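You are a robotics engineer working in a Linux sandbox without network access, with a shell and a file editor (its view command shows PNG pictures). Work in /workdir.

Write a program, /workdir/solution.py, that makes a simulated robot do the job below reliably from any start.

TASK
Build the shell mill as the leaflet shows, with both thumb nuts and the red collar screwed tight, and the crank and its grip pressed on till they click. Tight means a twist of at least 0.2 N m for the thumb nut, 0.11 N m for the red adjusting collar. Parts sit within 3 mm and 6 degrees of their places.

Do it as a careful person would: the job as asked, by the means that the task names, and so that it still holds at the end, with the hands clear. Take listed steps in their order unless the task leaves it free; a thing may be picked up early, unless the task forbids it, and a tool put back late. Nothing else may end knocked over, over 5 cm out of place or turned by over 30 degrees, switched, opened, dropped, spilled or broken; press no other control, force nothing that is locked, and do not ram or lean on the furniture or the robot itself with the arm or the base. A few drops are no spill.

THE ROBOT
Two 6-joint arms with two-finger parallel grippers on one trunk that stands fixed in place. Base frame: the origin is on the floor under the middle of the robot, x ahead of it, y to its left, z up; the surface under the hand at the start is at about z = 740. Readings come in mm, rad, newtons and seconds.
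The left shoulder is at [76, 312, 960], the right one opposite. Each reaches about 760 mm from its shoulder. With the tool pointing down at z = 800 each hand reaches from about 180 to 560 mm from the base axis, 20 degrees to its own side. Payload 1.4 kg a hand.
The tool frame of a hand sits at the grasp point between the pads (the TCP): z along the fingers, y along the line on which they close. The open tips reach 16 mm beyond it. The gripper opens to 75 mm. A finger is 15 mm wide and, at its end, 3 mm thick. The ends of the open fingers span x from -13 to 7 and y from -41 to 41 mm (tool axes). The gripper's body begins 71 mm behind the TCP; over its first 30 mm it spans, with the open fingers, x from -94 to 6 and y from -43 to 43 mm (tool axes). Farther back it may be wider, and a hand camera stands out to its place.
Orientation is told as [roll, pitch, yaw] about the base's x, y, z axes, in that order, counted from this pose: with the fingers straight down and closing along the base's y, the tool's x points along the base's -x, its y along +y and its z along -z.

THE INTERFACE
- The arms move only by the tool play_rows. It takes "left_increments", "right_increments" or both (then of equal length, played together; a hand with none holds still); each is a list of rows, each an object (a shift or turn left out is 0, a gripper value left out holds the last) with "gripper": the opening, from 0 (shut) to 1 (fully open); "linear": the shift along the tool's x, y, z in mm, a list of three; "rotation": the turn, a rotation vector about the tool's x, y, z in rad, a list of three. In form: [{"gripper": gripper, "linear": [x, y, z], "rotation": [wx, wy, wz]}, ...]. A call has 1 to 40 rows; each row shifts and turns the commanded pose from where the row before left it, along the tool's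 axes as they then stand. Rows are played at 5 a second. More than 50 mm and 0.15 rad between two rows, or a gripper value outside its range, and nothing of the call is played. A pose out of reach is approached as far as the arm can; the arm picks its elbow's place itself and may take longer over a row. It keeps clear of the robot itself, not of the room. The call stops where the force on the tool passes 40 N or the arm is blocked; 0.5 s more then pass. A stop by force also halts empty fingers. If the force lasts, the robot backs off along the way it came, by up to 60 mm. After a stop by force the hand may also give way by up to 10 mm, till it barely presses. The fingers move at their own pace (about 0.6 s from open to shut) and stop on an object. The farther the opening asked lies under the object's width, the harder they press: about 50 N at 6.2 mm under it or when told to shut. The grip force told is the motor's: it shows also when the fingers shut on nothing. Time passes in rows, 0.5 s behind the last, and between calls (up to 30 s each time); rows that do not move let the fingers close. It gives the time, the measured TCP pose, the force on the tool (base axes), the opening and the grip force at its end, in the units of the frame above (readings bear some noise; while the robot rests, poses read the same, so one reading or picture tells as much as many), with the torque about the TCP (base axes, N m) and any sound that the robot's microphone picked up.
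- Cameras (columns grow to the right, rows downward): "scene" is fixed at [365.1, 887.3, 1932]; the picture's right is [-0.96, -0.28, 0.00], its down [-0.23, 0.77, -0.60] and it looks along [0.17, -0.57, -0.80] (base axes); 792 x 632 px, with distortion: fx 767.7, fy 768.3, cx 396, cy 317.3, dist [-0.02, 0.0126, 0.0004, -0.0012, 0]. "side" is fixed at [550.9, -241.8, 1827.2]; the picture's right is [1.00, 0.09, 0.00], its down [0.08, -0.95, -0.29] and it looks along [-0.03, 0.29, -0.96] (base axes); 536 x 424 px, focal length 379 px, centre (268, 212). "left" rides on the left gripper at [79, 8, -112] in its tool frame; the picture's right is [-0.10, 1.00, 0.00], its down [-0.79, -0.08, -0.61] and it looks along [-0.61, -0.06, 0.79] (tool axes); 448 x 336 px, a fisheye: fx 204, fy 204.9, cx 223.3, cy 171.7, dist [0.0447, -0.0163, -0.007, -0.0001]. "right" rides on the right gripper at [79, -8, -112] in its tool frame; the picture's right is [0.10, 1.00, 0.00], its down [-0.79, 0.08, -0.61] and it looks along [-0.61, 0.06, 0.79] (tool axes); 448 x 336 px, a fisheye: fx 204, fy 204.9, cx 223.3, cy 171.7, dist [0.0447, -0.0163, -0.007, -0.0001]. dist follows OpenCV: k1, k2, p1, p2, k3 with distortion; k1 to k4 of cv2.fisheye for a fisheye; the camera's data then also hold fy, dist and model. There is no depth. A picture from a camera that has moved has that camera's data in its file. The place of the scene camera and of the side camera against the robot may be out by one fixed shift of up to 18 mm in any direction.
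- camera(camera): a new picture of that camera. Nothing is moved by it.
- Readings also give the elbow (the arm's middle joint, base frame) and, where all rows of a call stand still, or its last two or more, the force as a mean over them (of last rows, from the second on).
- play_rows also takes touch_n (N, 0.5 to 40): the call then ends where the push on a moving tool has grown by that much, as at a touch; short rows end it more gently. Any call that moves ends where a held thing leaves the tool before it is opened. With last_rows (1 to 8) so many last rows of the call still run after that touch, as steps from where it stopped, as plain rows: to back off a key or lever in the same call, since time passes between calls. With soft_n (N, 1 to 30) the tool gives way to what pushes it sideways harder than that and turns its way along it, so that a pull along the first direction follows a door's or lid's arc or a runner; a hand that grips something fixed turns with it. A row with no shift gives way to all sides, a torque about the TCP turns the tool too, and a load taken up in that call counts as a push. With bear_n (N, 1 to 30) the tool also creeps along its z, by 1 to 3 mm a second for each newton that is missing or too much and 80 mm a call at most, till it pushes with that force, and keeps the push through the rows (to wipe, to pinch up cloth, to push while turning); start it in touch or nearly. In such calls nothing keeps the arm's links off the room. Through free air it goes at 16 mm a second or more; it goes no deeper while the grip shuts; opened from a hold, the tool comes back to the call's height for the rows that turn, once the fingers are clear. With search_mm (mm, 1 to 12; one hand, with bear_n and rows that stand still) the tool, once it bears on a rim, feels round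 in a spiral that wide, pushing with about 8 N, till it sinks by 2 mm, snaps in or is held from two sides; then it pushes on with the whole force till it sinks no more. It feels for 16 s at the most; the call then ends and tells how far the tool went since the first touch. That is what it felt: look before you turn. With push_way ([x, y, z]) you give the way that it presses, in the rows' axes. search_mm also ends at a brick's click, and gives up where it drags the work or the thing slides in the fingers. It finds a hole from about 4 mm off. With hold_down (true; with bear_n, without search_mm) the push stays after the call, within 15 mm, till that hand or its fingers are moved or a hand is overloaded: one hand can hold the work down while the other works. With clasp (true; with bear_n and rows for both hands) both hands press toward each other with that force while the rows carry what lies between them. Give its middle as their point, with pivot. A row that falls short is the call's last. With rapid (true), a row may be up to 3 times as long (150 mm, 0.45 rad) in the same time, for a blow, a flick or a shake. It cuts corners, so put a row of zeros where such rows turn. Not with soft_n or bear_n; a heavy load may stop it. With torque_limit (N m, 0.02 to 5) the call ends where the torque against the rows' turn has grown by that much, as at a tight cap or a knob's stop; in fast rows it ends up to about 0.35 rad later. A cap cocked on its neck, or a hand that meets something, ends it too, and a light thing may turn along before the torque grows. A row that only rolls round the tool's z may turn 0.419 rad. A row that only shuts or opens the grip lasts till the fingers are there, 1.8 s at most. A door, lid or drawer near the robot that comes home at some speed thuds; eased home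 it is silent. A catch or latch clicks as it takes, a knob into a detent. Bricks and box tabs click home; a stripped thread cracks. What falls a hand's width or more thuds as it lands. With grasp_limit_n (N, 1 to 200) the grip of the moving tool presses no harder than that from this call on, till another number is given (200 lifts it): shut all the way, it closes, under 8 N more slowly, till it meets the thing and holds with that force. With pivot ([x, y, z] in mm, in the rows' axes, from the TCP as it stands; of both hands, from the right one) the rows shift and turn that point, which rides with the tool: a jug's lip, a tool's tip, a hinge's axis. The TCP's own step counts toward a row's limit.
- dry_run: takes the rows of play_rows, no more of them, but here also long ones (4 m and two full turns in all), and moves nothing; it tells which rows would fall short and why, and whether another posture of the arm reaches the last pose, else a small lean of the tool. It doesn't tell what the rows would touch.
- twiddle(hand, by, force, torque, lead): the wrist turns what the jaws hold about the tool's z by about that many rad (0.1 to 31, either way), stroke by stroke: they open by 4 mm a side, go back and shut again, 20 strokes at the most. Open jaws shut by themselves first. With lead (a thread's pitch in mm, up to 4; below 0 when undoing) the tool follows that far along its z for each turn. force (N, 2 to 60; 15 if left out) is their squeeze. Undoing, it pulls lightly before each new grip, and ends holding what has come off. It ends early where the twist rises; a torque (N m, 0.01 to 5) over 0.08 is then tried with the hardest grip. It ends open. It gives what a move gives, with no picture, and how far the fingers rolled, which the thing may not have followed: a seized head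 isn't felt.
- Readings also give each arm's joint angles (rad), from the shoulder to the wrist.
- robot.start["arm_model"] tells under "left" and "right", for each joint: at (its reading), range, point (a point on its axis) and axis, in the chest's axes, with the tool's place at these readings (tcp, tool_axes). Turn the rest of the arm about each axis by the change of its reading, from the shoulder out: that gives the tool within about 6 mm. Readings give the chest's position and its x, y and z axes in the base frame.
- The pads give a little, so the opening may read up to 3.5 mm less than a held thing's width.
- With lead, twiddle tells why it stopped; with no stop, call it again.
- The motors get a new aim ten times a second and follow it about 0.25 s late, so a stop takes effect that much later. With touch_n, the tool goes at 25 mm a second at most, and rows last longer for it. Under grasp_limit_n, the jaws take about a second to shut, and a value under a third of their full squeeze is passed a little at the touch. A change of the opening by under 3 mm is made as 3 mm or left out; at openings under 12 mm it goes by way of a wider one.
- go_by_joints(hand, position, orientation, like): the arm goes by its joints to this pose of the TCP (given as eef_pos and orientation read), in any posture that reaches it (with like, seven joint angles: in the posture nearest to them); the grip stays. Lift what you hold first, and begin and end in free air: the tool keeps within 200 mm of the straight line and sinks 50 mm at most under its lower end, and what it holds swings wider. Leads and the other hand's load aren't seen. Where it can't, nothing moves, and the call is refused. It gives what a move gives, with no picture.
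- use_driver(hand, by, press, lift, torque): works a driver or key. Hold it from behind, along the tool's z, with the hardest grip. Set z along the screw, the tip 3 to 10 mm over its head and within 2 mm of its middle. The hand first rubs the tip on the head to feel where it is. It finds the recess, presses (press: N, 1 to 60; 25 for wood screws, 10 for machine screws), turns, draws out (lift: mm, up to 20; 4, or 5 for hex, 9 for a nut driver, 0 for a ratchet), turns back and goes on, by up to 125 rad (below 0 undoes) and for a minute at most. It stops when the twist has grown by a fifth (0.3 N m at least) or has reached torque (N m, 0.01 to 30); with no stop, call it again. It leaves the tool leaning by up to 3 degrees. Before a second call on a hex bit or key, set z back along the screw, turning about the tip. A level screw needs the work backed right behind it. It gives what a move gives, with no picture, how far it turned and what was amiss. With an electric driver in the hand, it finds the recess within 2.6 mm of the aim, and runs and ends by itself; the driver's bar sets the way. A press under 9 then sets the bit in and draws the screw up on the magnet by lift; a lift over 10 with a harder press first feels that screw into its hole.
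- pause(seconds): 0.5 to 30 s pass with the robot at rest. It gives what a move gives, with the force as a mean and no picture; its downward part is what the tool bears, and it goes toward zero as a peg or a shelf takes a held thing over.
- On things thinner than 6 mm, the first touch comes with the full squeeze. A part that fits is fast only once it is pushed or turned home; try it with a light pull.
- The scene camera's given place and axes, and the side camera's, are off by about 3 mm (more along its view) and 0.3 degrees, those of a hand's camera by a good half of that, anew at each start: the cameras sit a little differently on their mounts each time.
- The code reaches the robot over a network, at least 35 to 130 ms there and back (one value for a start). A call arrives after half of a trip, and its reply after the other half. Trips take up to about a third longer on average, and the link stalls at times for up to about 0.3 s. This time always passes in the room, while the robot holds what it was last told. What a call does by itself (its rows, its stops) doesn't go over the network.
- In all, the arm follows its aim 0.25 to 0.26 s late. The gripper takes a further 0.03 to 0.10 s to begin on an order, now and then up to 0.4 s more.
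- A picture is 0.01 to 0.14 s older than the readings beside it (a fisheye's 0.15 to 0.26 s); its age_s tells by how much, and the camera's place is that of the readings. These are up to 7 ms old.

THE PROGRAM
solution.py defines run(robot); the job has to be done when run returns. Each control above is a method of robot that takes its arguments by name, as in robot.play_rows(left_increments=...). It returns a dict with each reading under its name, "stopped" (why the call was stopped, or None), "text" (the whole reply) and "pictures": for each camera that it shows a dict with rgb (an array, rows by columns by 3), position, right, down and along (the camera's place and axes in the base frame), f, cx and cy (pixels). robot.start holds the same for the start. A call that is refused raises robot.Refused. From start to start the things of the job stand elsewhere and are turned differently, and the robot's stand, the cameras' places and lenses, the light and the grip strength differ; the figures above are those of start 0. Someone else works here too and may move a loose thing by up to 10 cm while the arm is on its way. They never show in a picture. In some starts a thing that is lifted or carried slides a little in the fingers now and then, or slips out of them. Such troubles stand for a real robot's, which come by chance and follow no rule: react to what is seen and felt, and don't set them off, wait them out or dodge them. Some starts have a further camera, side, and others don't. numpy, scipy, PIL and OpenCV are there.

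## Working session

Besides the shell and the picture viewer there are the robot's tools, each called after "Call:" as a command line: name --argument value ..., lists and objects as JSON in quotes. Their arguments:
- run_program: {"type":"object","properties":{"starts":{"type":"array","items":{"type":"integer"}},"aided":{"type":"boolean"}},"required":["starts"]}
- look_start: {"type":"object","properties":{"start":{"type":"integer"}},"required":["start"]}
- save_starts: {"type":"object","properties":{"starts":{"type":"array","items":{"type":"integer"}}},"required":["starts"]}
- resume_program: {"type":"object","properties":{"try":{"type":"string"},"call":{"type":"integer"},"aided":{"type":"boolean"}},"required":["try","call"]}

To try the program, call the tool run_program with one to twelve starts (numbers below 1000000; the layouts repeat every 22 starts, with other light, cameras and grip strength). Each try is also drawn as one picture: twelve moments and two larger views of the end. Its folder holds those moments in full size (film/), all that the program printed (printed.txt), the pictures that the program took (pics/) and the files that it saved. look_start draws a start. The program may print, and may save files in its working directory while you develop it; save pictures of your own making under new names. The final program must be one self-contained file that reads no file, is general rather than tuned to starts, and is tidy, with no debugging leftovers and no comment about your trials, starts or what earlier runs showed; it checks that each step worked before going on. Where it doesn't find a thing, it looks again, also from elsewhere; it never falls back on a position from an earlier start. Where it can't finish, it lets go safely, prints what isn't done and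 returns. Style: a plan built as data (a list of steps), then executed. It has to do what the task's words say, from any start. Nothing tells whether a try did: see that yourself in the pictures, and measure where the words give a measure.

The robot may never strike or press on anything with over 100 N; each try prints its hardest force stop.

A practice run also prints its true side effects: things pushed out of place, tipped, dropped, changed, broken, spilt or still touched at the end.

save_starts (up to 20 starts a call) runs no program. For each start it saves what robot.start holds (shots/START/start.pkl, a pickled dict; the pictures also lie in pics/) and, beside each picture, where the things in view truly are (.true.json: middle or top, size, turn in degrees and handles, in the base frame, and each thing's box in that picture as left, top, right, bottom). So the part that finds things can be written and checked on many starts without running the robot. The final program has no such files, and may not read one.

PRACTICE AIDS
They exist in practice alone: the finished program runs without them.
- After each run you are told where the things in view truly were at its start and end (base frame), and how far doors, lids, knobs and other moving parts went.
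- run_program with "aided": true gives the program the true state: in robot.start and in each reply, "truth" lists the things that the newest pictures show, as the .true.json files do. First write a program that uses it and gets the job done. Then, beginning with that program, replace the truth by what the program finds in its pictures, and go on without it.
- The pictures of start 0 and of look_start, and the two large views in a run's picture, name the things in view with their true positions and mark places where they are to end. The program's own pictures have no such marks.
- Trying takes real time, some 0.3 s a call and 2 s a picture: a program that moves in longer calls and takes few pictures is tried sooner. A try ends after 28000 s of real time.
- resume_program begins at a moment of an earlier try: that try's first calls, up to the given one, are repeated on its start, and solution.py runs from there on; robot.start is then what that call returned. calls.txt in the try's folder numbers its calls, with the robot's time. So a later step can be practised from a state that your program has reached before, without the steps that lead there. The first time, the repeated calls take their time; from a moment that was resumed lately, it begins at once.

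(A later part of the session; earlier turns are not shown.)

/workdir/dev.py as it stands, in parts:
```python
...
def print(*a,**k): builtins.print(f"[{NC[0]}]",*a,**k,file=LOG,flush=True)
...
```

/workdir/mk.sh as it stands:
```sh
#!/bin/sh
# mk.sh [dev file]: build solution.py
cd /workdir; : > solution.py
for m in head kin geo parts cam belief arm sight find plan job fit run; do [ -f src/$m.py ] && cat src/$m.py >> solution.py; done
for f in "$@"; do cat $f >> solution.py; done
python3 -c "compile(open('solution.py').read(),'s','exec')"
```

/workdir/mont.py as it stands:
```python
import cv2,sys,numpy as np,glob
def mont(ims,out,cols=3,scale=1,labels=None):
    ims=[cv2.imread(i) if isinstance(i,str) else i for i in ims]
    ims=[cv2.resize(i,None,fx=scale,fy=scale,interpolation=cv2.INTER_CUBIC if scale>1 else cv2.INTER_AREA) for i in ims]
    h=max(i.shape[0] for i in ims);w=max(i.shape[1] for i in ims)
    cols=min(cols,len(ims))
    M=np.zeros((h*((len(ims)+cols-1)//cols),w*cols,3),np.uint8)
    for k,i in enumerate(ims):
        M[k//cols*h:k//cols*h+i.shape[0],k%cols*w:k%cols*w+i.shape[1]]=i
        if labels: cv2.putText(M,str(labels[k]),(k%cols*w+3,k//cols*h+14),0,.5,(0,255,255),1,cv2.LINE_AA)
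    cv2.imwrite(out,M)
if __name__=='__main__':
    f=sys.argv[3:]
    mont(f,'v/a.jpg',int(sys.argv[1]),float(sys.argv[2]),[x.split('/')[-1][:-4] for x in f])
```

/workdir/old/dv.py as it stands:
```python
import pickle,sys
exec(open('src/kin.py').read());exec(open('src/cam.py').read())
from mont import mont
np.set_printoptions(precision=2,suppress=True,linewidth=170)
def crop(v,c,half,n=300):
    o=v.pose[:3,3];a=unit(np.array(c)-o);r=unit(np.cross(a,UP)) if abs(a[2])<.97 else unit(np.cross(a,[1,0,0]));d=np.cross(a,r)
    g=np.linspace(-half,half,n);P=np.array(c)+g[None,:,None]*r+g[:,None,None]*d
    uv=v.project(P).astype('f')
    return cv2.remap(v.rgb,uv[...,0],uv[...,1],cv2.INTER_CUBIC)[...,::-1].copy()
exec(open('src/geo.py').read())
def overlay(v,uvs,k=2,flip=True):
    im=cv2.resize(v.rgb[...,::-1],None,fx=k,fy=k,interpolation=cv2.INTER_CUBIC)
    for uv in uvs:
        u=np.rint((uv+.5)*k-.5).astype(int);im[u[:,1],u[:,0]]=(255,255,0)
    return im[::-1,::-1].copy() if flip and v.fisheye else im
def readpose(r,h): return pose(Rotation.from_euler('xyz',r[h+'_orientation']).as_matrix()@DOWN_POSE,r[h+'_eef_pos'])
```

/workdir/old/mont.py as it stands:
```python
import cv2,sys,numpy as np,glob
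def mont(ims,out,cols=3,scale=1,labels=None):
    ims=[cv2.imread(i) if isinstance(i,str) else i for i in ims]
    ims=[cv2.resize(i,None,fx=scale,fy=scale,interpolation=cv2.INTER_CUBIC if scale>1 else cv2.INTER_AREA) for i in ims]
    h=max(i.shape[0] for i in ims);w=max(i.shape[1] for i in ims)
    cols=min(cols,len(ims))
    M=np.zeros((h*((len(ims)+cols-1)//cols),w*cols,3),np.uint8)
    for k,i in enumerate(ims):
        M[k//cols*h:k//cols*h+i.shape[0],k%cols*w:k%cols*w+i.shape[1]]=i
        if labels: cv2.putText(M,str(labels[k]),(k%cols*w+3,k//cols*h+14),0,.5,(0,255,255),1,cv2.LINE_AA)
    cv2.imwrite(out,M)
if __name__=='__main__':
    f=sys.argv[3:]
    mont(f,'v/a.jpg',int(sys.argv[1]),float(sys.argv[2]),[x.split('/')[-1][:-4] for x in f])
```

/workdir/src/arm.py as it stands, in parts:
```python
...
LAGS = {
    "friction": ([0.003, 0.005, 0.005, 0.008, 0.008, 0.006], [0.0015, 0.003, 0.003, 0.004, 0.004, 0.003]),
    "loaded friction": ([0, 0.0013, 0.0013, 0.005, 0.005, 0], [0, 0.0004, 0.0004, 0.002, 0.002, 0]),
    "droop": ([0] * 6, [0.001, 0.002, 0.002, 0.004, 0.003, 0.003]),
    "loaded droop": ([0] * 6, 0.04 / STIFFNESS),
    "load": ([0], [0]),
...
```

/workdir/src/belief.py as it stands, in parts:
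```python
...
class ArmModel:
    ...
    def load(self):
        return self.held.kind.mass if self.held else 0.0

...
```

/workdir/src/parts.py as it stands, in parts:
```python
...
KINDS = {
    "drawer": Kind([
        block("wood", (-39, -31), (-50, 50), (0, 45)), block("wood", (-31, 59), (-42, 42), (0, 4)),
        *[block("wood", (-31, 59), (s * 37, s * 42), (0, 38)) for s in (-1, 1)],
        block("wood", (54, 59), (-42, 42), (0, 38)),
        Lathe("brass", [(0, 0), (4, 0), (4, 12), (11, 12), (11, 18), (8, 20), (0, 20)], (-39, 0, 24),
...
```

```bash
cd /workdir && cat src/plan.py; sed -n 1,250p src/sight.py
```

```text
# ---------------------------------------------------------------- keeping clear, paths and viewpoints

PLATFORM = np.array([160.0, 435.0, 840.0])
AMPLE = 25.0
LINK_RADII = np.array([12, 12, 12, 17, 36, 42, 42, 45, 36, 36, 36, 45], float)
HAND_RADII = np.array([14, 25, 36, 40] * 2, float)


def link_balls(hand, points, axes, tool):
    """Centres of the balls that cover the camera on its bar, the wrist and the forearm."""
    y = 8.0 * SIDE[hand]
    near = apply(tool, [(10, y / 2, -120), (35, y, -120), (60, y, -120), (84, y, -118), (-44, 0, -120), (-44, 0, -165)])
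    elbow, wrist = points[..., 2:3, :], points[..., 3:4, :]
    motor = points[..., 4:5, :] + 50 * SIDE[hand] * axes[..., 4:5, :]
    return np.concatenate([near, motor, wrist + (elbow - wrist) * np.linspace(0, 1, 5)[:, None]], -2)


def hand_distance(points, gap):
    """How far points in the tool's frame lie from the fingers and the palm."""
    beside = np.column_stack([points[:, 0], abs(points[:, 1]) - gap / 2, points[:, 2]])
    return np.minimum(FINGER.shape.distance(beside), PALM.solids[0].distance(points) - 3)


def strain(arm, joints):
    """A cost that grows as joints near their ends or the arm nears its full length."""
    motors = joints - arm.error["offset"]
    spare = np.minimum(np.minimum(motors - JOINT_LOW, JOINT_HIGH - motors).min(-1), 1.35 - abs(motors[..., 4] - 1.57))
    spare = np.minimum(spare - 0.07, motors[..., 2] - FORE_ANGLE - 0.3)
    return np.where(spare > 0, 2 * np.clip(1 - spare / 0.35, 0, 1) ** 2, np.inf)


class Space:
    """What one arm has to keep clear of, as things stand now."""

    def __init__(self, world, arm, skip=(), other_joints=None):
        self.world, self.arm, other = world, arm, world.other(arm)
        self.held = arm.held if arm.held not in skip else None
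        points = np.vstack([apply(body.pose, body.shape.skin) for body in world.things
                            if body not in skip and body is not arm.held])
        cells = (points // 14) @ [1.0, 1e3, 1e6]
        self.points = points[np.argsort(cells)]
        _, self.firsts, self.counts = np.unique(np.sort(cells), return_index=True, return_counts=True)
        self.centres = (self.points[self.firsts] // 14 + 0.5) * 14
        self.tree = KDTree(points)
        hand = [(x, s * (other.gap / 2 + y), z) for s in (-1, 1)
                for x, y, z in ((0, 0, 5), (-12, 3, -18), (-25, 12, -55), (-65, 12, -72))]
        frames = other.frames(np.array([other.joints] if other_joints is None else other_joints))
        self.other = np.hstack([link_balls(other.name, *frames), apply(frames[2], hand)]).reshape(-1, 3)
        self.other_radii = np.resize(np.append(LINK_RADII, HAND_RADII), len(self.other))

    def link_room(self, joints):
        """The room round the camera and the arm's links, less the margin that they need."""
        arm = self.arm
        balls = link_balls(arm.name, *arm.frames(joints))
        room = (np.minimum(self.tree.query(balls, distance_upper_bound=80)[0], self.world.open_air(balls) + 3) - LINK_RADII - 5).min(1)
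        points, axes, tool = frames_for(arm.name, joints - arm.error["offset"])
        ends = np.concatenate([link_balls(arm.name, points, axes, tool)[:, 3:8], tool[:, None, :3, 3]], 1)
        sizes = np.append(LINK_RADII[3:8], 30.0)
        platform = norm(np.maximum(np.where([False, True, False], abs(ends), ends) - PLATFORM, 0)) - sizes - 12
        upper = points[:, 1:2] + (points[:, 2:3] - points[:, 1:2]) * np.linspace(-0.25, 1, 6)[:, None]
        own = norm(ends[:, :, None] - upper[:, None]).min(2) - sizes - 55
        apart = (cdist(balls.reshape(-1, 3), self.other) - self.other_radii).min(1).reshape(len(balls), -1) - LINK_RADII - 10
        return np.column_stack([room, platform, own, apart]).min(1)

    def floor_room(self, tools, gaps):
        """The room under the fingers."""
        skin = apply(tools, FINGER_RIM)
        spread = (tools[:, :3, 1] * np.reshape(gaps, (-1, 1)) / 2)[:, None] + tools[:, None, :3, 1] * FINGER_RIM[:, 1:2]
        middle = skin - tools[:, None, :3, 1] * FINGER_RIM[:, 1:2]
        return np.minimum(self.world.open_air(middle + spread), self.world.open_air(middle - spread)).min(1)

    def nearest(self, frames, middle, radius, distance, enough):
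        """For each frame, the least distance(points in the frame, its index) of any obstacle point."""
        back, room = inverse(frames), np.full(len(frames), enough)
        index, cell = np.nonzero(cdist(apply(frames, [middle])[:, 0], self.centres) < radius + enough + 12)

        def measure(points):
            return distance(np.einsum("nij,nj->ni", back[index, :3, :3], points) + back[index, :3, 3], index)

        close = measure(self.centres[cell]) < enough + 12
        counts = self.counts[cell[close]]
        index = np.repeat(index[close], counts)
        members = np.repeat(self.firsts[cell[close]] - np.cumsum(counts) + counts, counts) + np.arange(counts.sum())
        np.minimum.at(room, index, measure(self.points[members]))
        return room

    def room(self, joints, gaps, enough=AMPLE, floor_worth=1.0):
        """The least room round the arm, the hand and what it holds, at each set of joint angles."""
        tools, gaps = self.arm.frames(joints)[2], np.broadcast_to(gaps, len(joints))
        apart = hand_distance(apply(inverse(tools), self.other).reshape(-1, 3), np.repeat(gaps, len(self.other)))
        rooms = [self.link_room(joints), self.floor_room(tools, gaps) * floor_worth,
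                 (apart.reshape(len(tools), -1) - self.other_radii).min(1) - 5,
                 self.nearest(tools, (-40, 0, -55), 100, lambda points, index: hand_distance(points, gaps[index]), enough)]
        if self.held:
            shape, places = self.held.shape, tools @ self.held.local
            rooms += [self.world.open_air(apply(places, shape.skin[::3])).min(1),
                      self.nearest(places, shape.middle, shape.radius, lambda points, _: shape.distance(points), enough)]
        return np.nanmin(rooms, 0)

    def line(self, start, end, pace):
        """Joint angles from start to end that move the hand about pace millimetres each."""
        probes = apply(self.arm.frames(np.linspace(start, end, 5))[2], [(0, 0, 10), (80, 0, -115), (-44, 0, -170)])
        length = max(norm(np.diff(probes, axis=0)).sum(0).max(), 250 * abs(end - start).max())
        return np.linspace(start, end, 2 + int(length / pace))[1:]

    def detours(self, joints):
        """Poses higher up and nearer the shoulder than this one, as joint angles, the nearest first."""
        tool = self.arm.frames(joints)[2]
        inward = unit((SHOULDER[self.arm.name] - tool[:3, 3]) * [1, 1, 0])
        shifts = [UP * up + inward * back for up, back in ((40, 0), (0, 60), (90, 0), (50, 70), (150, 20), (110, 90), (40, 140),
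                                                           (215, 30), (190, 110), (250, 90), (130, 190), (250, 190))]
        options = self.arm.joints_at(shifted(tool, np.array(shifts)))
        return [joints, *options[strain(self.arm, options) < np.inf]]

    def path(self, goal, pace):
        """Joint angles for each row of a clear way to the goal's joint angles, or None."""
        start, gap = self.arm.joints, self.arm.gap
        ends = self.room(np.array([start, goal]), gap)
        tips = self.arm.frames(np.array([start, goal]))[2][:, :3, 3]
        verdicts = {}

        def clear(a, b):
            key = a.tobytes() + b.tobytes()
            if key not in verdicts:
                joints = self.line(a, b, 14.0)
                needed = np.minimum((ends - 2 + 0.1 * cdist(self.arm.frames(joints)[2][:, :3, 3], tips)).min(1), 18)
                verdicts[key] = np.all(self.room(joints, gap, 19.0) > needed)
            return verdicts[key]

        middles = [[]] + [[joints_for(self.arm.name, pose(attitude(0.0, 0.6), (x, y * SIDE[self.arm.name], 1030)))]
                          for x, y in ((380, 300), (400, 150))]
        routes = [[start, a, *middle, b, goal] for a in self.detours(start) for b in self.detours(goal) for middle in middles]
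        for route in sorted(routes, key=lambda route: norm(np.diff(route, axis=0)).sum()):
            legs = [(a, b) for a, b in zip(route, route[1:]) if a is not b]
            if all(clear(a, b) for a, b in legs[:1] + legs[:0:-1]):
                return np.vstack([self.line(a, b, pace) for a, b in legs])
        return None

    def viewpoints(self, points, cost, subject=None):
        """Clear joint angles from which the camera shows the points, the best by cost(eye - points) first."""
        arm, point = self.arm, points.mean(0)
        away = point - SHOULDER[arm.name]
        bearing, rise, distance, aside, dip = (grid.ravel() for grid in np.meshgrid(
            math.atan2(away[1], away[0]) + np.arange(-90, 91, 15) * DEGREE, np.arange(5, 80, 12) * DEGREE,
            [130.0, 155.0, 185.0, 225.0, 280.0, 340.0], [-0.6, 0.0, 0.6], [0.0, 0.27, 0.52]))
        offsets = distance[:, None] * swung(-swung(*np.eye(3)[:2], bearing)[0], UP, rise)[0]
        rotations = attitude(bearing + aside + 0.1 * SIDE[arm.name], 0.913 - rise + dip)
        tools = pose(rotations, point + offsets - rotations @ arm.mount[:3, 3])
        joints = arm.joints_at(tools)
        costs = cost(offsets) + 0.3 * strain(arm, joints) + 0.3 * abs(aside) + 0.1 * abs(joints[:, 5])
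        costs[(aside == 0) & (dip == 0)] = np.inf
        order = np.argsort(costs)[:np.isfinite(costs).sum()]
        clear = (index for batch in np.array_split(order, len(order) // 60 + 1) if len(batch)
                 for index in batch[self.room(joints[batch], arm.gap) > 20])
        blockers = [(body.shape, body.pose) for body in self.world.things if body is not subject and not body.holder]
        blockers += self.world.other(arm).hand_at(self.world.other(arm).tool)

        def total(index):
            camera = tools[index] @ arm.mount
            shown = arm.lens.shows(arm.lens.pixels(apply(inverse(camera), points)), 20)
            return costs[index] - 4 * np.mean(shown & unhidden(camera[:3, 3], points, blockers + arm.hand_at(tools[index])))

        return joints[sorted(itertools.islice(clear, 60), key=total)]


# ---------------------------------------------------------------- choosing grasps

PITCHES = np.union1d(np.arange(-180, 180, 10), np.arange(-35, 70, 10)) * DEGREE
SPARE_GAP = 14.0


class Grasps:
    """All the ways to hold a kind of part; those that differ only by a likeness of the part share a family."""

    def __init__(self, kind):
        rows = [(bite, tool) for bite in kind.bites for tool in bite.tools(
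            *(grid.ravel() for grid in np.meshgrid(np.radians(bite.headings), PITCHES)))]
        self.bites, self.tools = [bite for bite, _ in rows], np.array([tool for _, tool in rows])
        self.widths, self.costs = np.array([(bite.width, bite.cost) for bite in self.bites]).T
        marks = (kind.likenesses[:, None] @ self.tools).reshape(-1, len(rows), 16) @ np.sqrt(np.arange(2.5, 18))
        _, firsts, self.family = np.unique(marks.min(0).round(6), return_index=True, return_inverse=True)
        rooms = np.array([hand_distance(apply(inverse(self.tools[index]), kind.shape.skin), self.widths[index] + 3).min()
                          for index in firsts])
        self.costs[rooms[self.family] < 1.2] = np.inf

    def by_family(self, costs):
        least = np.full(self.family.max() + 1, np.inf)
        np.minimum.at(least, self.family, costs)
        return least


@cache
def grasps_of(kind):
    return Grasps(kind)


@dataclass(eq=False)
class Stop:
    """A pose in which a part is taken or left, the way to it, and from how far off it may slide there."""
    place: np.ndarray
    way: np.ndarray
    slack: float = 0.0
    cost: float = 0.0


@dataclass
class Move:
    """One pick and place: the tool in the part's frame, the part's next pose, and how far short of it to let go."""
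    arm: Arm
    bite: Bite
    grasp: np.ndarray
    place: np.ndarray
    short: float
    last: bool


class Router:
    """Finds the cheapest chain of picks and places that brings a part to one of some goals."""

    def __init__(self, world, body):
        self.world, self.body, self.grasps = world, body, grasps_of(body.kind)
        self.spaces = [Space(world, arm, [body], [world.other(arm).home]) for arm in world.arms.values()]
        self.costs, self.tables, self.shorts = {}, {}, {}

    def rough_costs(self, stop):
        """Rates each arm's grasps at a stop by reach alone."""
        tools = stop.place @ self.grasps.tools
        tried = np.flatnonzero(np.isfinite(self.grasps.costs) & (tools[:, 2, 2] < 0.2) & (abs(tools[:, 2, 1]) < 0.75))
        self.costs[stop] = np.full((2, len(tools)), np.inf)
        for costs, space in zip(self.costs[stop], self.spaces):
            there, before = (space.arm.joints_at(shifted(tools[tried], share * stop.way)) for share in (0, 1))
            twist = 0.3 * (there[:, 4] - 1.57) ** 2 + 0.1 * there[:, 5] ** 2
            total = strain(space.arm, there) + strain(space.arm, before) + np.nan_to_num(twist)
            costs[tried] = total + self.grasps.costs[tried] + stop.cost
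        self.tables[stop] = np.concatenate([self.grasps.by_family(costs) for costs in self.costs[stop]]) + 0.8

    def exact_costs(self, stop):
        """Adds what the lack of room round each grasp costs, and finds how near the stop each one gets."""
        length = norm(stop.way)
        offs = np.array([off for off in (0, 3, 6, 10, 16, 23, 31, 40, 50, 70, 100) if off < length] + [length])
        offs = offs if stop.slack else np.append(offs[:-1:3], length)
        self.shorts[stop] = np.zeros_like(self.costs[stop])
        skin = self.body.shape.skin[::1 + len(self.body.shape.skin) // 400]
        for costs, shorts, space in zip(self.costs[stop], self.shorts[stop], self.spaces):
            tried = np.flatnonzero(np.isfinite(costs))
            for batch in np.array_split(tried, len(tried) // 30 + 1) if len(tried) else ():
                tools = shifted((stop.place @ self.grasps.tools[batch])[:, None], np.outer(offs, stop.way / length)).reshape(-1, 4, 4)
                gaps = np.repeat(np.minimum(self.grasps.widths[batch] + SPARE_GAP, FULL_GAP), len(offs))
                room = space.room(space.arm.joints_at(tools), gaps, 10.0, floor_worth=3.0)
                if not stop.slack:
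                    own = hand_distance(apply(inverse(tools) @ stop.place, skin).reshape(-1, 3), np.repeat(gaps, len(skin)))
                    room = np.minimum(room, 3 * own.reshape(len(tools), -1).min(1))
                room = np.minimum.accumulate(room.reshape(len(batch), -1)[:, ::-1], 1)[:, ::-1]
                extra = np.where((room > 2.0) & (offs <= stop.slack), 6 / np.maximum(room, 1) - 0.6 + offs / 8, np.inf)
                costs[batch] += extra.min(1)
                shorts[batch] = offs[extra.argmin(1)]
        self.tables[stop] = np.concatenate([self.grasps.by_family(costs) for costs in self.costs[stop]])

    def chain(self, layers):
< truncated lines 261-267 >
... left.min(1)
            trail.append((left.argmin(1), taken.argmin(0)))
        index, holds = [reached.argmin()], []
        for hold_for, stop_for in reversed(trail):
            holds.insert(0, hold_for[index[0]])
            index.insert(0, stop_for[holds[0]])
        return reached.min(), [layer[k] for layer, k in zip(layers, index)], holds

    def checked_chain(self, layers):
        for stop in itertools.chain(*layers):
            if stop not in self.tables:
                self.rough_costs(stop)
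        for _ in range(25):
            cost, stops, holds = self.chain(layers)
            unchecked = [stop for stop in (stops[0], *stops[::-1]) if stop not in self.shorts]
            if cost == np.inf or not unchecked:
                return cost + 4 * len(holds), stops, holds
            self.exact_costs(unchecked[0])
        return np.inf, [], []

    def first_move(self, start, goals, halts):
        """The first move of the best chain; halts() gives the stops where the part may be put down on the way."""
        best = self.checked_chain([[start], goals])
        between_stops = halts() if best[0] > 13 else []
        for count in (1, 2, 3):
            if between_stops and best[0] > 6 + 7 * count:
                best = min(best, self.checked_chain([[start], *[between_stops] * count, goals]), key=lambda each: each[0])
        cost, stops, holds = best
        if cost == np.inf:
            raise Setback(f"no grasp brings the {self.body.name} to its place")
        side, family = divmod(holds[0], len(self.tables[start]) // 2)
        take, leave = (np.where(self.grasps.family == family, self.costs[stop][side], np.inf).argmin() for stop in stops[:2])
        place = stops[1].place @ self.grasps.tools[leave] @ inverse(self.grasps.tools[take])
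        print(f"  route {self.body.name} cost {cost:.1f} n {len(holds)} checked {len(self.shorts)}")  #DEV
        return Move(self.spaces[side].arm, self.grasps.bites[take], self.grasps.tools[take], place,
                    self.shorts[stops[1]][side, leave], len(holds) == 1)

# ---------------------------------------------------------------- matching shapes to pictures

SUPPORTED = 0.25


class Sight:
    """The edges of a placed shape that a view shows."""

    def __init__(self, view, shape, place, blockers=(), spacing=2.5):
        self.view, self.middle, eye = view, apply(place, shape.middle), view.pose[:3, 3]
        self.range = norm(self.middle - eye)
        self.scale = self.range / view.focal[0]
        points, ways = shape.edges(apply(inverse(place), eye), spacing * self.scale)
        points, ways = apply(place, points), ways @ place[:3, :3].T
        uv, slopes = view.slopes(points)
        keep = np.flatnonzero(view.shows(uv))
        keep = keep[unhidden(eye, points[keep], blockers)]
        self.share = len(keep) / max(len(points), 1)
        self.points, self.uv, self.slopes = points[keep], uv[keep], slopes[keep]
        self.normals = unit(np.einsum("nij,nj->ni", self.slopes, ways[keep])[:, ::-1] * [1, -1])

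    @cached_property
    def flow(self):
        """How each pixel moves with a turn and a shift of the shape (n x 2 x 6)."""
        return np.concatenate([np.cross((self.points - self.middle)[:, None], self.slopes), self.slopes], 2)

    @cached_property
    def floor(self):
        """The covariance of what no number of edge points can settle: errors of shape, light and lens."""
        size = max(norm(self.uv.std(0)), 1.0)
        ray = unit(self.middle - self.view.pose[:3, 3])
        return block_diag(np.eye(3) * (0.25 / size) ** 2,
                          np.eye(3) * (0.08 + 0.15 * self.scale) ** 2 + np.outer(ray, ray) * (0.3 * self.range / size) ** 2)

    def gather(self, move, reach):
        """Finds the picture's edges near where the shape's lie after a move."""
        self.rows = np.einsum("ni,nij->nj", self.normals, self.flow)
        offsets, self.strengths = self.view.edge_marks(self.uv + self.flow @ move, self.normals, reach)
        self.offsets = offsets + (self.rows @ move)[:, None]

    def weigh(self, move, blur):
        """What the edges near a move tell about the move, in information form."""
        odds = self.strengths * np.exp(-0.5 * ((self.offsets - (self.rows @ move)[:, None]) / blur) ** 2)
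        total = odds.sum(1)
        self.support = np.minimum(total, 1).mean()
        weighted = self.rows.T * total / (total + 0.3) / (0.3 + blur) ** 2
        weight, pull = weighted @ self.rows, weighted @ (dot(odds, self.offsets) / (total + 1e-9))
        damping = np.linalg.inv(np.eye(6) + weight @ self.floor)
        return damping @ weight, damping @ pull


def support_by(sights):
    return sum(sight.support * len(sight.uv) for sight in sights) / max(sum(len(sight.uv) for sight in sights), 1)


def unhidden(eye, points, blockers):
    """Which points the eye sees past the blockers, given as (shape, pose)."""
    seen, reach, rays = np.ones(len(points), bool), norm(points - eye), unit(points - eye)
    if len(points) and len(blockers):
        middles = np.array([place[:3, :3] @ shape.middle + place[:3, 3] for shape, place in blockers]) - eye
        radii = np.array([shape.radius for shape, _ in blockers])
        along = rays @ middles.T
        nearest = np.clip(along, 0, reach[:, None])
        near = dot(middles, middles) - nearest * (2 * along - nearest) < radii ** 2
        for index in np.flatnonzero(near.any(0)):
            (shape, place), tested = blockers[index], np.flatnonzero(near[:, index] & seen)
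            depth = shape.cast((eye - place[:3, 3]) @ place[:3, :3], rays[tested] @ place[:3, :3])[0]
            seen[tested] = depth > reach[tested] - 1.5
    return seen


def refine(views, shape, place, things, doubt):
    """Fits a shape's pose to views whose cameras are taken as right; gives the pose and its support."""
    blockers, cov, support = [(thing.shape, thing.pose) for thing in things], np.diag(doubt ** 2), 0.0
    for blurs in ((1.8, 1.4, 1.1), (1.1, 0.8, 0.7, 0.7)):
        sights = [sight for view in views if len((sight := Sight(view, shape, place, blockers + view.hands)).uv) > 7]
        if not sights:
            break
        move = np.zeros(6)
        for sight in sights:
            sight.gather(move, 4.0)
        for blur in blurs:
            weight, pull = (sum(terms) for terms in zip(*(sight.weigh(move, blur) for sight in sights)))
            move = cov @ np.linalg.solve(np.eye(6) + weight @ cov, pull)
        place = shifted(turned(place, move[:3], sights[0].middle), move[3:])
        support = support_by(sights)
    return place, support


def root_of(cov):
    values, vectors = np.linalg.eigh(cov)
    return vectors * np.sqrt(np.maximum(values, 0))


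def anneal(score, sway, blurs, random, crowd=500):
    """The best standard-normal numbers by a score; one unit of each moves the pixels by its sway."""
    draws = random.normal(size=(crowd * (6 if sway.max() > 8 else 2), len(sway))) * 1.3
    draws[0] = 0
    for blur in blurs:
        best = draws[np.argsort(0.003 * dot(draws, draws) - score(draws.astype(np.float32), blur))[:30]]
        steps = random.normal(size=(crowd, len(sway))) / np.sqrt(4 + 2 * (sway / blur) ** 2)
        draws = np.vstack([best, best[(random.random(crowd) ** 2 * 30).astype(int)] + steps])
    return best[0]


class FixedCamera(Body):
    """A camera in the room; like an arm, it tells its pose and how that follows from the errors."""

    def __init__(self, belief, name, picture):
        super().__init__(belief, name, None, View(name, picture).told)
        self.doubt(tilt=0.5, yaw=0.5, level=12.0, height=12.0)

    @property
    def camera(self):
        return self.pose

    def motion(self, point, lens=True):
        return super().motion(point)


class World:
    """The arms, the cameras and the things on the bench, kept up to date from pictures."""

    def __init__(self, robot, names):
        self.robot, self.belief, self.random = robot, Belief(), np.random.default_rng(0)
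        self.arms = {hand: Arm(robot, self.belief, hand) for hand in SIDE}
        self.cameras = {name: self.arms.get(name) or FixedCamera(self.belief, name, picture)
                        for name, picture in robot.start["pictures"].items()}
        self.mill, self.plank = Body(self.belief, "base", MILL), Body(self.belief, "board", PLANK)
        self.parts = {name: Body(self.belief, name, KINDS[name.split()[-1]]) for name in names}
        self.leaflet = [-160.0, -120.0], [260.0, 115.0]

    @property
    def things(self):
        return [body for body in (self.mill, *self.parts.values()) if body.known]

    def other(self, arm):
        return next(each for each in self.arms.values() if each is not arm)

    def floor(self, points):
        """The height of the table, the board or the mill's foot plate under points."""
        flat = apply(inverse(self.mill.pose), points)[..., :2]
        on_board, on_plate = (np.all((flat > low) & (flat < high), -1) for low, high in (BOARD, PLATE))
        return self.mill.pose[2, 3] + BOARD_THICKNESS * (on_board - 1.0) + PLATE_THICKNESS * on_plate

    def open_air(self, points):
        """How far points lie over the bench and short of the leaflet."""
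        x, y, z = np.moveaxis(apply(inverse(self.mill.pose), points), -1, 0)
        return np.minimum(points[..., 2] - self.floor(points), np.interp(y, *self.leaflet) + LEAFLET_LEAN * z - x)

    def hands(self):
        return [each for arm in self.arms.values() for each in arm.hand_at(arm.tool)]

    def sight(self, view, body):
        view.pose = self.cameras[view.name].camera
        others = [(thing.shape, thing.pose) for thing in self.things if thing is not body]
        return Sight(view, body.shape, body.pose, others + self.hands())

    def snap(self, name):
        time.sleep(0.3)
        view = View(name, self.robot.camera(camera=name)["pictures"][name])
        if name in self.arms:
            self.arms[name].moved([self.arms[name].motors_at(view.told @ inverse(self.arms[name].mount))])
        view.pose, view.hands = self.cameras[name].camera, self.hands()
        return view

    def lock(self, views, bodies):
        """Fits bodies and cameras to the newest views together; gives how well the pictures support each body."""
        belief, change = self.belief, np.zeros(len(self.belief.cov))
        for breadth in (1.0, 0.35, 0.12, 0.0):
            owners = {sight: body for view in views for body in bodies if len((sight := self.sight(view, body)).uv) > 7}
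            if not owners:
                belief.nudge(-change)
                return dict.fromkeys(bodies, 0.0)
            link = np.vstack([body.motion(sight.middle) - self.cameras[sight.view.name].motion(sight.middle, lens=True)
                              for sight, body in owners.items()])
            cov = link @ belief.cov @ link.T
            move, travel = self.rough_move(list(owners), root_of(cov) * breadth)
            if travel < 3.0:
                break
            step = belief.cov @ link.T @ np.linalg.solve(cov + 1e-9 * np.diag(np.diag(cov) + 1e-6), move)
            belief.nudge(step)
            change += step
        belief.nudge(-change)
        made = link @ change
        for sight, own in zip(owners, move.reshape(-1, 6)):
            sight.gather(own, 4.0)
        for blur in (1.5, 1.1, 0.8, 0.6, 0.6):
            weights, pulls = zip(*(sight.weigh(own, blur) for sight, own in zip(owners, move.reshape(-1, 6))))
            trusted = np.repeat([sight.support > SUPPORTED for sight in owners], 6)
            weight = block_diag(*weights) * trusted
            pull = np.concatenate(pulls) * trusted + weight @ made
            move = cov @ np.linalg.solve(np.eye(len(cov)) + weight @ cov, pull) - made
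        belief.fuse(link, weight, pull)
        for view in views:
            view.pose = self.cameras[view.name].camera
        return {body: support_by([sight for sight in owners if owners[sight] is body]) for body in bodies}

    def rough_move(self, sights, root):
        """Searches the moves that the doubts allow; gives the best one and how many pixels it spans."""
        stride = 1 + sum(len(sight.uv) for sight in sights) // 300
        marks = [(sight.view, sight.uv[::stride], sight.normals[::stride], sight.flow[::stride] @ own)
                 for sight, own in zip(sights, np.split(root, len(sights)))]
        across = np.vstack([np.einsum("ni,nij->nj", normals, flow) for _, _, normals, flow in marks])
        _, sway, ways = np.linalg.svd(across / math.sqrt(len(across)), full_matrices=False)
        if sway[0] < 0.8:
            return np.zeros(len(root)), 0.0
        sway, ways = sway[sway > 0.3][:7], ways[sway > 0.3][:7]
        marks = [(view, np.float32(uv), normals, np.float32(flow @ ways.T).reshape(-1, len(sway)).T)
                 for view, uv, normals, flow in marks]

        def score(draws, blur):
            return sum(view.edge_score(uv + (draws @ flow).reshape(len(draws), -1, 2), normals, blur).sum(1)
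                       for view, uv, normals, flow in marks) / len(across)

        best = anneal(score, sway, [b for b in np.repeat(BLURS, 2) if b < 1.6 * sway[0]], self.random)
        return root @ (best @ ways), norm(best * sway)

    def in_view(self, view, body):
        middle = apply(inverse(view.pose), body.middle)
        size = body.shape.radius / norm(middle) * view.focal[0]
        return size > 8 and view.shows(view.pixels(middle), -size / 2)

    def look(self, name, skip=()):
        """Takes a picture and places the camera by the things that are known to stand still."""
        view = self.snap(name)
        marks = [body for body in self.things if body.still and body not in skip and self.in_view(view, body)]
        view.supports = self.lock([view], [self.plank] + marks)
        return view

    def find_mill(self, view):
        """Searches a view for the mill's base on its board; gives how well it fits and its pose."""
        best = pose(position=[520.0, 0.0, 749.0])
        for span, step, yaws, blur in ((220, 5.0, range(-12, 13, 6), 5.0), (25, 2.0, range(-4, 5), 2.5),
                                       (5, 0.5, np.arange(-1, 1.1, 0.25), 2.5)):
            line = np.arange(-span, span + 0.1, step)
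            shifts, found = np.array(list(itertools.product(line, line, [0.0]))), []
            for yaw in yaws:
                place = best @ pose(yawed(yaw * DEGREE))
                scores = 0.0
                for kind, worth in ((MILL, 1.0), (PLANK, 0.3)):
                    sight = Sight(view, kind.shape, place, spacing=10.0)
                    if len(sight.uv):
                        uv = view.project(sight.points + shifts[:, None])
                        scores = scores + worth * (view.edge_score(uv, sight.normals, blur) * view.shows(uv)).mean(1)
                found.append((np.max(scores), shifted(place, shifts[np.argmax(scores)])))
            fit, best = max(found, key=lambda each: each[0])
        return fit, best
```

```bash
cd /workdir && cat dv.py | head -40; cat plot.py; ls runs; ls runs/020*/ | head -40; ./mk.sh; cat > t6.py <<'E'
from dv import *
import sys
np.set_printoptions(precision=1,suppress=True,linewidth=200)
t=pickle.load(open(glob.glob(f'runs/{sys.argv[1]}*')[0]+'/trace.pkl','rb'))
v0=np.concatenate([v for v,_ in LAGS.values()]).astype(float)
for k,x in enumerate(t):
    h,held,terms,lag,short,runs,tremor,levers,n,last=x
    if h!=sys.argv[2]: continue
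    v=v0.copy();v[-1]=KINDS[held.split()[-1]].mass if held else 0
    print(k,(held or '-')[:6].ljust(6),str(n).rjust(2),'res',(lag-terms@v)*1e3,'short',short*1e3,'mm',(levers@short)[3:])
E
python3 t6.py 022 right | head -120
```

```text
import pickle,sys,os,glob
for _m in 'head kin geo parts cam belief arm sight find plan job fit run'.split():
    if os.path.exists(f'src/{_m}.py'): exec(compile(open(f'src/{_m}.py').read(),f'src/{_m}.py','exec'))
from mont import mont
np.set_printoptions(precision=2,suppress=True,linewidth=170)
def crop(v,c,half,n=300,pts=()):
    c=np.array(c);o=v.pose[:3,3];a=unit(c-o);r=unit(np.cross(a,UP)) if abs(a[2])<.97 else unit(np.cross(a,[1,0,0]));d=np.cross(a,r)
    g=np.linspace(-half,half,n);P=c+g[None,:,None]*r+g[:,None,None]*d
    uv=v.project(P).astype('f');im=cv2.remap(v.rgb,uv[...,0],uv[...,1],cv2.INTER_CUBIC)[...,::-1].copy()
    for P in pts:
        Q=(P-o)/((P-o)@a)[:,None]*np.linalg.norm(c-o)
        for u in (np.c_[Q@r,Q@d]/half+1)/2*(n-1):
            if abs(u).max()<5000: cv2.circle(im,tuple(int(x*8) for x in u),6,(255,255,0),-1,cv2.LINE_AA,3)
    return im
def overlay(v,uvs,k=2,flip=True):
    im=cv2.resize(v.rgb[...,::-1],None,fx=k,fy=k,interpolation=cv2.INTER_CUBIC)
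    for uv in uvs:
        u=np.rint((uv+.5)*k-.5).astype(int);im[u[:,1],u[:,0]]=(255,255,0)
    return im[::-1,::-1].copy() if flip and v.fisheye else im
import cv2,numpy as np
def scat(x,y,c=None,title='',W=310,H=380,mark=None):
    im=np.full((H,W,3),255,'u1');x=np.array(x,float);y=np.array(y,float)
    if not len(x): return im
    lo=np.array([x.min(),y.min()]);hi=np.array([x.max(),y.max()])+1e-9
    f=lambda a,b:(int(30+(a-lo[0])/(hi[0]-lo[0])*(W-40)),int(H-22-(b-lo[1])/(hi[1]-lo[1])*(H-45)))
    for k in (0,1):
        r=hi[k]-lo[k];s=10**np.floor(np.log10(r/3));s*=[1,2,5][int(r/s>8)+int(r/s>16)]
        for t in np.arange(np.ceil(lo[k]/s),hi[k]/s)*s:
            p=f(t,lo[1]) if k==0 else f(lo[0],t);q=f(t,hi[1]) if k==0 else f(hi[0],t)
            cv2.line(im,p,q,(225,)*3);cv2.putText(im,'%g'%round(t,6),(p[0]-8,H-6) if k==0 else (0,p[1]+4),0,.36,(0,0,0),1,cv2.LINE_AA)
    C=cv2.applyColorMap((np.clip(c if c is not None else x*0,0,1)*255).astype('u1')[:,None],cv2.COLORMAP_JET)[:,0]
    for i in range(len(x)):
        if mark is not None and mark[i]: cv2.drawMarker(im,f(x[i],y[i]),(0,0,0),cv2.MARKER_TILTED_CROSS,5)
        else: cv2.circle(im,f(x[i],y[i]),2,(C[i]*.85).tolist(),-1)
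    cv2.putText(im,title,(40,14),0,.5,(0,0,200),1,cv2.LINE_AA);return im
003_start4
004_start0
005_start0
006_start13
006_start5
006_start8
007_start0
008_start0
009_start0
010_start0
011_start0
012_start0
013_start1
013_start10
013_start11
013_start12
013_start16
013_start18
013_start2
013_start21
013_start3
013_start4
013_start7
013_start8
014_start0
015_start0
016_start0
017_start0
018_start0
019_start0
020_start0
021_start0
022_start0
calls.txt
ck_bridge.pkl
ck_collar.pkl
ck_end.pkl
ck_guard.pkl
ck_hopper.pkl
ck_left_nut.pkl
ck_right_nut.pkl
ck_top.pkl
film
film.png
log.txt
pics
printed.txt
rec.pkl
solution.py
trace.pkl
35 -      16 res [ 4.4 -4.9 11.6  9.5 -4.3 -4.8] short [ 1.2 -4.  10.9  1.2 -3.4 -1.9] mm [-2.9 -0.4 -2.5]
36 -       3 res [ 2.1 -2.9 -1.1  2.6 -2.8 -4.4] short [-1.4 -1.   7.6 -6.3 -1.7 -0.2] mm [-0.2 -0.7 -1.5]
37 -       3 res [ 0.9 -1.2 -5.7  9.2 -5.  -4.1] short [ 2.4  0.7  2.   2.2 -3.3  0. ] mm [-1.8  1.2 -1.6]
38 -       1 res [-0.4 -0.4 -3.6 -9.9  1.  -4. ] short [-0.1  0.4  3.8 -8.3  3.6  0.2] mm [ 1.  -0.2 -0.4]
39 -       4 res [-0.6  1.9 -9.9 11.   2.5 -8.1] short [  1.1   3.8 -13.2  10.1   6.   -3.7] mm [ 0.9 -0.1  1.1]
40 -       7 res [ -3.9  -1.7  -2.2   9.9  -4.6 -12.5] short [-2.5 -0.3 -4.5  6.7 -4.8 -6.4] mm [ 0.1 -0.9  1.5]
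41 -       7 res [ -3.7   4.6 -14.2  14.1  -5.1 -11.8] short [ -1.7   6.1 -16.1   9.   -2.4  -2.8] mm [ 1.5 -0.1  1.7]
42 -       7 res [-2.  -5.9  4.5  0.9  0.9 -6. ] short [ 0.4 -5.4  4.  -6.9  4.9  4.3] mm [ 0.9 -0.1  1.9]
43 -       7 res [ -0.8   7.7 -25.5  23.1   2.8  -8.3] short [  1.5   9.  -26.3  17.4   4.   -0. ] mm [1.3 0.8 2.3]
44 -       7 res [-2.9  0.  -4.2  3.4 -4.1 -8.9] short [-1.  -0.2 -3.1 -7.7 -5.1 -0.6] mm [1.8 1.  2.3]
45 -       7 res [-0.6 -4.3 -0.8  2.8  4.  -3.8] short [ 1.5 -4.5  0.6 -5.9  5.9  4.8] mm [1.  0.5 2.3]
46 -       7 res [-1.7 -7.6  7.3  0.5  5.7 -9.1] short [ 0.1 -7.   8.7 -6.3  4.3 -2.6] mm [ 0.2 -0.6  1. ]
47 -       7 res [-1.9 -4.4 -0.3  4.7  3.  -4. ] short [-0.1 -2.5  0.1 -0.1 -0.9  3.6] mm [-0.2  0.1  1.4]
48 -       7 res [ -0.3   5.6 -16.9  11.4   0.4  -4.2] short [  1.6   8.  -16.4   6.6  -3.    1.8] mm [0.8 1.8 1. ]
49 -       7 res [ -1.1   2.7 -17.1  19.5   4.5  -7.2] short [  0.4   3.6 -14.9  12.6   2.8  -2. ] mm [ 0.5 -0.   1.8]
50 -       7 res [ -1.9   0.4 -12.6  13.6   2.8  -3.9] short [-0.4  0.6 -8.8  2.7 -0.5  2.2] mm [1.1 0.3 2.5]
51 -       7 res [  0.1   2.3 -15.1  16.9   1.6  -7.1] short [  1.6   2.4 -10.3   5.1  -1.4  -2. ] mm [0.3 1.3 1.9]
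52 -       7 res [ -3.5   5.  -12.6  10.6  -3.3  -6.4] short [-2.3  4.6 -6.6 -2.7 -5.5 -0.4] mm [1.8 0.2 0.5]
53 -       7 res [ -2.    9.4 -22.4  21.8  -1.4  -8.7] short [ -0.3   8.1 -15.7   9.3  -0.4  -2.5] mm [1.1 0.3 0.2]
54 -       7 res [ -2.7   2.1 -12.4  11.    0.7  -6.3] short [-1.  -0.7 -3.9 -4.4  2.   1.1] mm [ 2.1 -0.1  2. ]
55 -       7 res [ -0.8   9.2 -28.7  27.6   2.9 -13.4] short [  1.1   6.6 -19.7  13.6   3.   -6.5] mm [1.2 0.5 1.8]
56 -       7 res [-0.4  1.8 -9.6  7.7  1.  -6.9] short [  1.3  -2.1   1.6 -10.7  -0.6   2.9] mm [1.2 1.5 1.6]
57 -       7 res [ -3.1   6.9 -19.3  18.3  -2.5 -10.7] short [-1.7  3.4 -8.3  3.3 -3.7 -2.2] mm [ 1. -0.  1.]
58 -       7 res [-1.1 -2.4 -2.7  6.1  2.8 -5.4] short [ 0.7 -6.6  9.2 -9.9  3.7  4.1] mm [0.3 0.  1. ]
59 -       7 res [-0.1 -4.5  0.3  4.8  3.9 -7.4] short [ 1.6 -7.4 11.1 -8.   2.6  0.2] mm [-0.6  0.3  0.7]
60 -       7 res [ -0.4   6.6 -16.   14.    5.1  -5.3] short [ 1.   5.1 -6.4  3.7  2.3  2.2] mm [ 0.2  0.4 -1.1]
61 -      16 res [ -3.   -5.7   5.8 -11.2  -5.1   3.8] short [ -1.9 -14.5  24.6 -23.9  -9.9  10.3] mm [ 0.8  1.5 -2.3]
79 -      16 res [-0.2 -0.7 -9.9  3.3 -2.3 -1.8] short [-4.   0.8 -4.4 -6.8 -0.5  1.6] mm [3.3 1.  0.5]
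80 -      12 res [-5.3  3.1 -4.1 -0.8 -2.5 -5.2] short [-7.9  4.3  6.5 -6.6 -1.3 -3. ] mm [ 0.1 -2.9 -2. ]
81 -       5 res [ -5.1   3.1  -3.1 -10.8  -1.1   0.7] short [ -3.    3.1   4.3 -14.7   0.    2.7] mm [ 1.  -0.6 -0.2]
82 -       3 res [ -3.    3.4  -4.  -10.4   0.9  -0.2] short [ -0.7   2.8   1.8 -10.9   1.9   1.8] mm [ 1.   0.  -0.1]
83 crank   6 res [  1.8   1.2  -0.4 -26.4   2.6   6.3] short [  3.6  -3.5   3.3 -18.5   2.9   8.3] mm [1.5 2.  2.2]
84 crank  22 res [ -3.8   0.1 -16.3   2.2   4.7  -1.4] short [ -1.4   3.5 -12.1  20.3   3.5   0.7] mm [-0.3 -2.2  0.1]
86 crank   6 res [-4.7 -5.9 -3.  -9.9  0.5 -5.9] short [-2.  -5.7  9.  -6.4 -2.4 -4.2] mm [ 0.1 -1.2  0.5]
87 -       4 res [  0.3 -12.6   6.2 -35.4  22.7   1.8] short [ -1.6 -13.1  16.1 -27.8  23.3   4.4] mm [ 2.8 -3.1  6.4]
89 -      19 res [-21.2 -44.6  60.  -41.1 -26.1  11.9] short [-18.  -46.3  68.  -27.3 -34.3  14.1] mm [-8.   6.1 -6.5]
98 -      16 res [ -0.2 -14.8  16.3 -52.3  10.6  23.2] short [ -0.4  -7.5  15.3 -35.7  14.3  21.9] mm [ 2.9 -0.8  2.5]
105 -      15 res [-20.2 -43.   57.1 -39.7 -20.3  12.5] short [-15.3 -38.1  59.7 -10.5 -24.2   0.8] mm [-10.4   5.6  -7.1]
107 -      10 res [  2.3 -16.7  34.4 -39.2 -21.4  19.1] short [  3.5  -3.5  28.1 -13.5 -13.9   7.2] mm [-5.6  5.6 -4.4]
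108 -      10 res [ 10.6  12.6   9.8 -34.6   2.4  35.7] short [11.2 25.2  4.2 -1.2 20.4 20.5] mm [-4.7  0.8 -7.2]
109 -       6 res [ 10.3  19.8   7.3 -39.    3.2  32.4] short [ 9.8 28.1  0.1 -5.3 13.7 11.3] mm [-3.3  1.2 -7. ]
110 -       5 res [ 11.6  17.1  -0.3 -24.7   4.2  35. ] short [10.1 21.9 -7.7 10.2 10.5 11.1] mm [-2.2  1.8 -5.2]
111 -       2 res [ 12.   18.4   1.4 -32.1   8.   39.1] short [ 9.6 20.3 -9.4  6.9 11.8 12.9] mm [-0.4  1.4 -3.9]
112 -       2 res [ 10.6  17.3   4.6 -38.4   1.9  37.9] short [ 7.5 16.6 -3.9 -0.6  3.3  9.6] mm [-0.5  2.1 -3.7]
113 grip    7 res [  7.1   8.4  14.  -37.7   0.5  32.3] short [7.2 9.4 5.9 0.3 1.  3.2] mm [-3.3  2.3 -4.3]
114 grip   23 res [ -3.6 -34.1  40.3 -48.2  10.5  11.3] short [ -3.3 -31.   30.2  -9.7  11.8 -17.3] mm [-1.8 -6.3  6.3]
116 grip    6 res [ -5.  -26.8  23.6 -27.7   7.2   3.5] short [ -2.8 -21.1  18.9   7.2   4.9 -15.4] mm [-3.5 -5.5  2.8]
117 grip    4 res [ -2.2 -29.2  27.4 -33.5   9.    9.2] short [ -1.1 -19.4  21.2  -0.5   4.8  -3.8] mm [-3.2 -3.6  2.1]
118 grip    4 res [  0.7 -28.4  24.  -34.6   7.8   9.1] short [ -0.8 -15.3  16.2  -1.5   2.1  -2.8] mm [-2.4 -2.4  2. ]
119 grip    5 res [ -0.8 -27.5  31.  -36.5  10.4   6.6] short [ -1.9 -12.   22.   -3.    4.2  -5.1] mm [-2.4 -3.7 -1.9]
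120 grip    7 res [  0.6 -25.2  18.2 -28.8  12.6  11.7] short [ 0.1 -8.1  7.8  5.2  5.4  0.5] mm [-2.  -2.1  0.5]
121 grip    7 res [  0.9 -23.8  20.3 -27.   14.1   9.8] short [ 0.2 -5.7  9.3  6.2  5.1 -0.5] mm [-2.4 -2.2 -1.6]
122 grip    4 res [  1.  -25.4  22.4 -28.5  10.5   9.4] short [ 0.3 -6.6 10.8  3.7  2.  -0.8] mm [-2.5 -1.7 -1.3]
123 grip    7 res [ -0.5 -25.2  22.1 -28.6  10.6  12.3] short [-0.6 -5.7  9.8  3.1  2.3  1.2] mm [-1.9 -1.9 -1.3]
124 -       4 res [ -1.8 -31.4  30.4 -38.4  14.3   9.1] short [ -0.7 -12.2  17.4  -0.3   4.7  -1.8] mm [-2.4 -2.9 -0.5]
126 -      16 res [-20.9 -42.6  58.6 -46.  -26.   10. ] short [-18.1 -29.4  44.8 -10.  -35.9  -0. ] mm [-6.8  5.  -4.9]
127 -      13 res [ -3.2 -18.    5.3 -17.6  -1.5  10.9] short [ -4.7   4.2 -14.7  15.8   0.3  -1.7] mm [ 0.4 -2.4  1.7]
128 -      11 res [  5.8   2.1  -7.  -26.4  17.2  13.8] short [  5.4  17.8 -22.6   3.6  18.    2.1] mm [ 4.6  1.9 -0.5]
129 -       5 res [  1.1   1.2  -4.8 -27.5  13.5  12.1] short [ -0.2  13.2 -18.5   1.1   6.9  -0.6] mm [ 4.7  1.  -0.2]
130 -       4 res [ -1.5   3.4  -2.7 -15.6  16.8  12.4] short [  3.5  12.9 -16.3  12.6   8.    1.6] mm [ 1.3  1.  -2.5]
131 -       2 res [ -1.7   1.6  -5.1 -31.4  13.9  12.1] short [ -3.3   8.9 -15.3   1.1   3.   -0.1] mm [4.5 0.1 0.5]
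132 -       2 res [  2.2   2.5  -7.9 -28.9  15.1  13. ] short [  2.1   8.6 -15.3   1.5   3.6   1.9] mm [3.6 2.4 0.6]
133 drawer  5 res [ -1.7  -1.   -5.6 -28.6  13.   10.7] short [  2.8  10.3 -11.3   3.6   0.2   0.1] mm [ 1.4  2.1 -1.5]
134 drawer 30 res [ -9.4  10.5 -19.4 -30.6  26.4  -4.5] short [ -4.8  14.5 -23.4  -8.4  14.  -14.4] mm [7.3 3.5 2.3]
136 drawer 10 res [-11.5  13.4 -21.4 -25.3  20.9  -5.7] short [ -6.1  17.1 -22.7   1.6   0.8 -10.3] mm [ 5.   2.1 -1.3]
137 drawer  6 res [ -8.   14.6 -25.7  -8.   26.2  -4.6] short [ -1.7  15.3 -24.5  18.2   3.8  -6.1] mm [ 2.5  1.1 -1.4]
138 drawer  6 res [ -9.6  12.3 -25.9 -17.9  26.5  -2.8] short [ -3.1  10.5 -22.6   4.2   2.8  -2.8] mm [4.4 3.6 1.5]
139 drawer  3 res [-10.3  12.1 -25.7 -17.4  17.2  -0.1] short [ -3.5   9.  -20.2   4.4  -4.2   0.4] mm [3.4 3.9 0.9]
140 drawer  6 res [ -6.9  12.2 -22.1 -25.4  29.2  -3.2] short [  0.4   8.  -14.7  -4.3   5.4  -2.8] mm [3.1 3.8 1.4]
141 drawer  5 res [-11.5  15.8 -29.5 -13.9  23.7  -4.6] short [ -4.3  10.7 -20.8   8.   -1.5  -3.7] mm [3.6 2.4 0.2]
142 drawer  5 res [-12.1  14.4 -21.8 -12.2  23.9  -7.1] short [ -4.5   8.2 -11.4   8.5  -0.9  -5.7] mm [ 2.1 -0.6 -1.3]
143 drawer  5 res [ -6.3  13.2 -28.1 -10.1  30.6   2.3] short [  1.7   6.2 -16.9   9.3   5.9   4.5] mm [1.8 2.9 1.5]
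144 -       4 res [ -7.1  12.5 -16.9 -32.5  20.   -5.6] short [-6.  11.8 -4.8 -7.2 -1.9 -7.3] mm [ 2.6 -0.5 -3.2]
146 -      19 res [-22.9 -47.6  67.8 -41.1 -27.5   9.5] short [-14.7 -55.7  79.4 -15.3 -46.3  12. ] mm [-11.8  11.5  -7.9]
```

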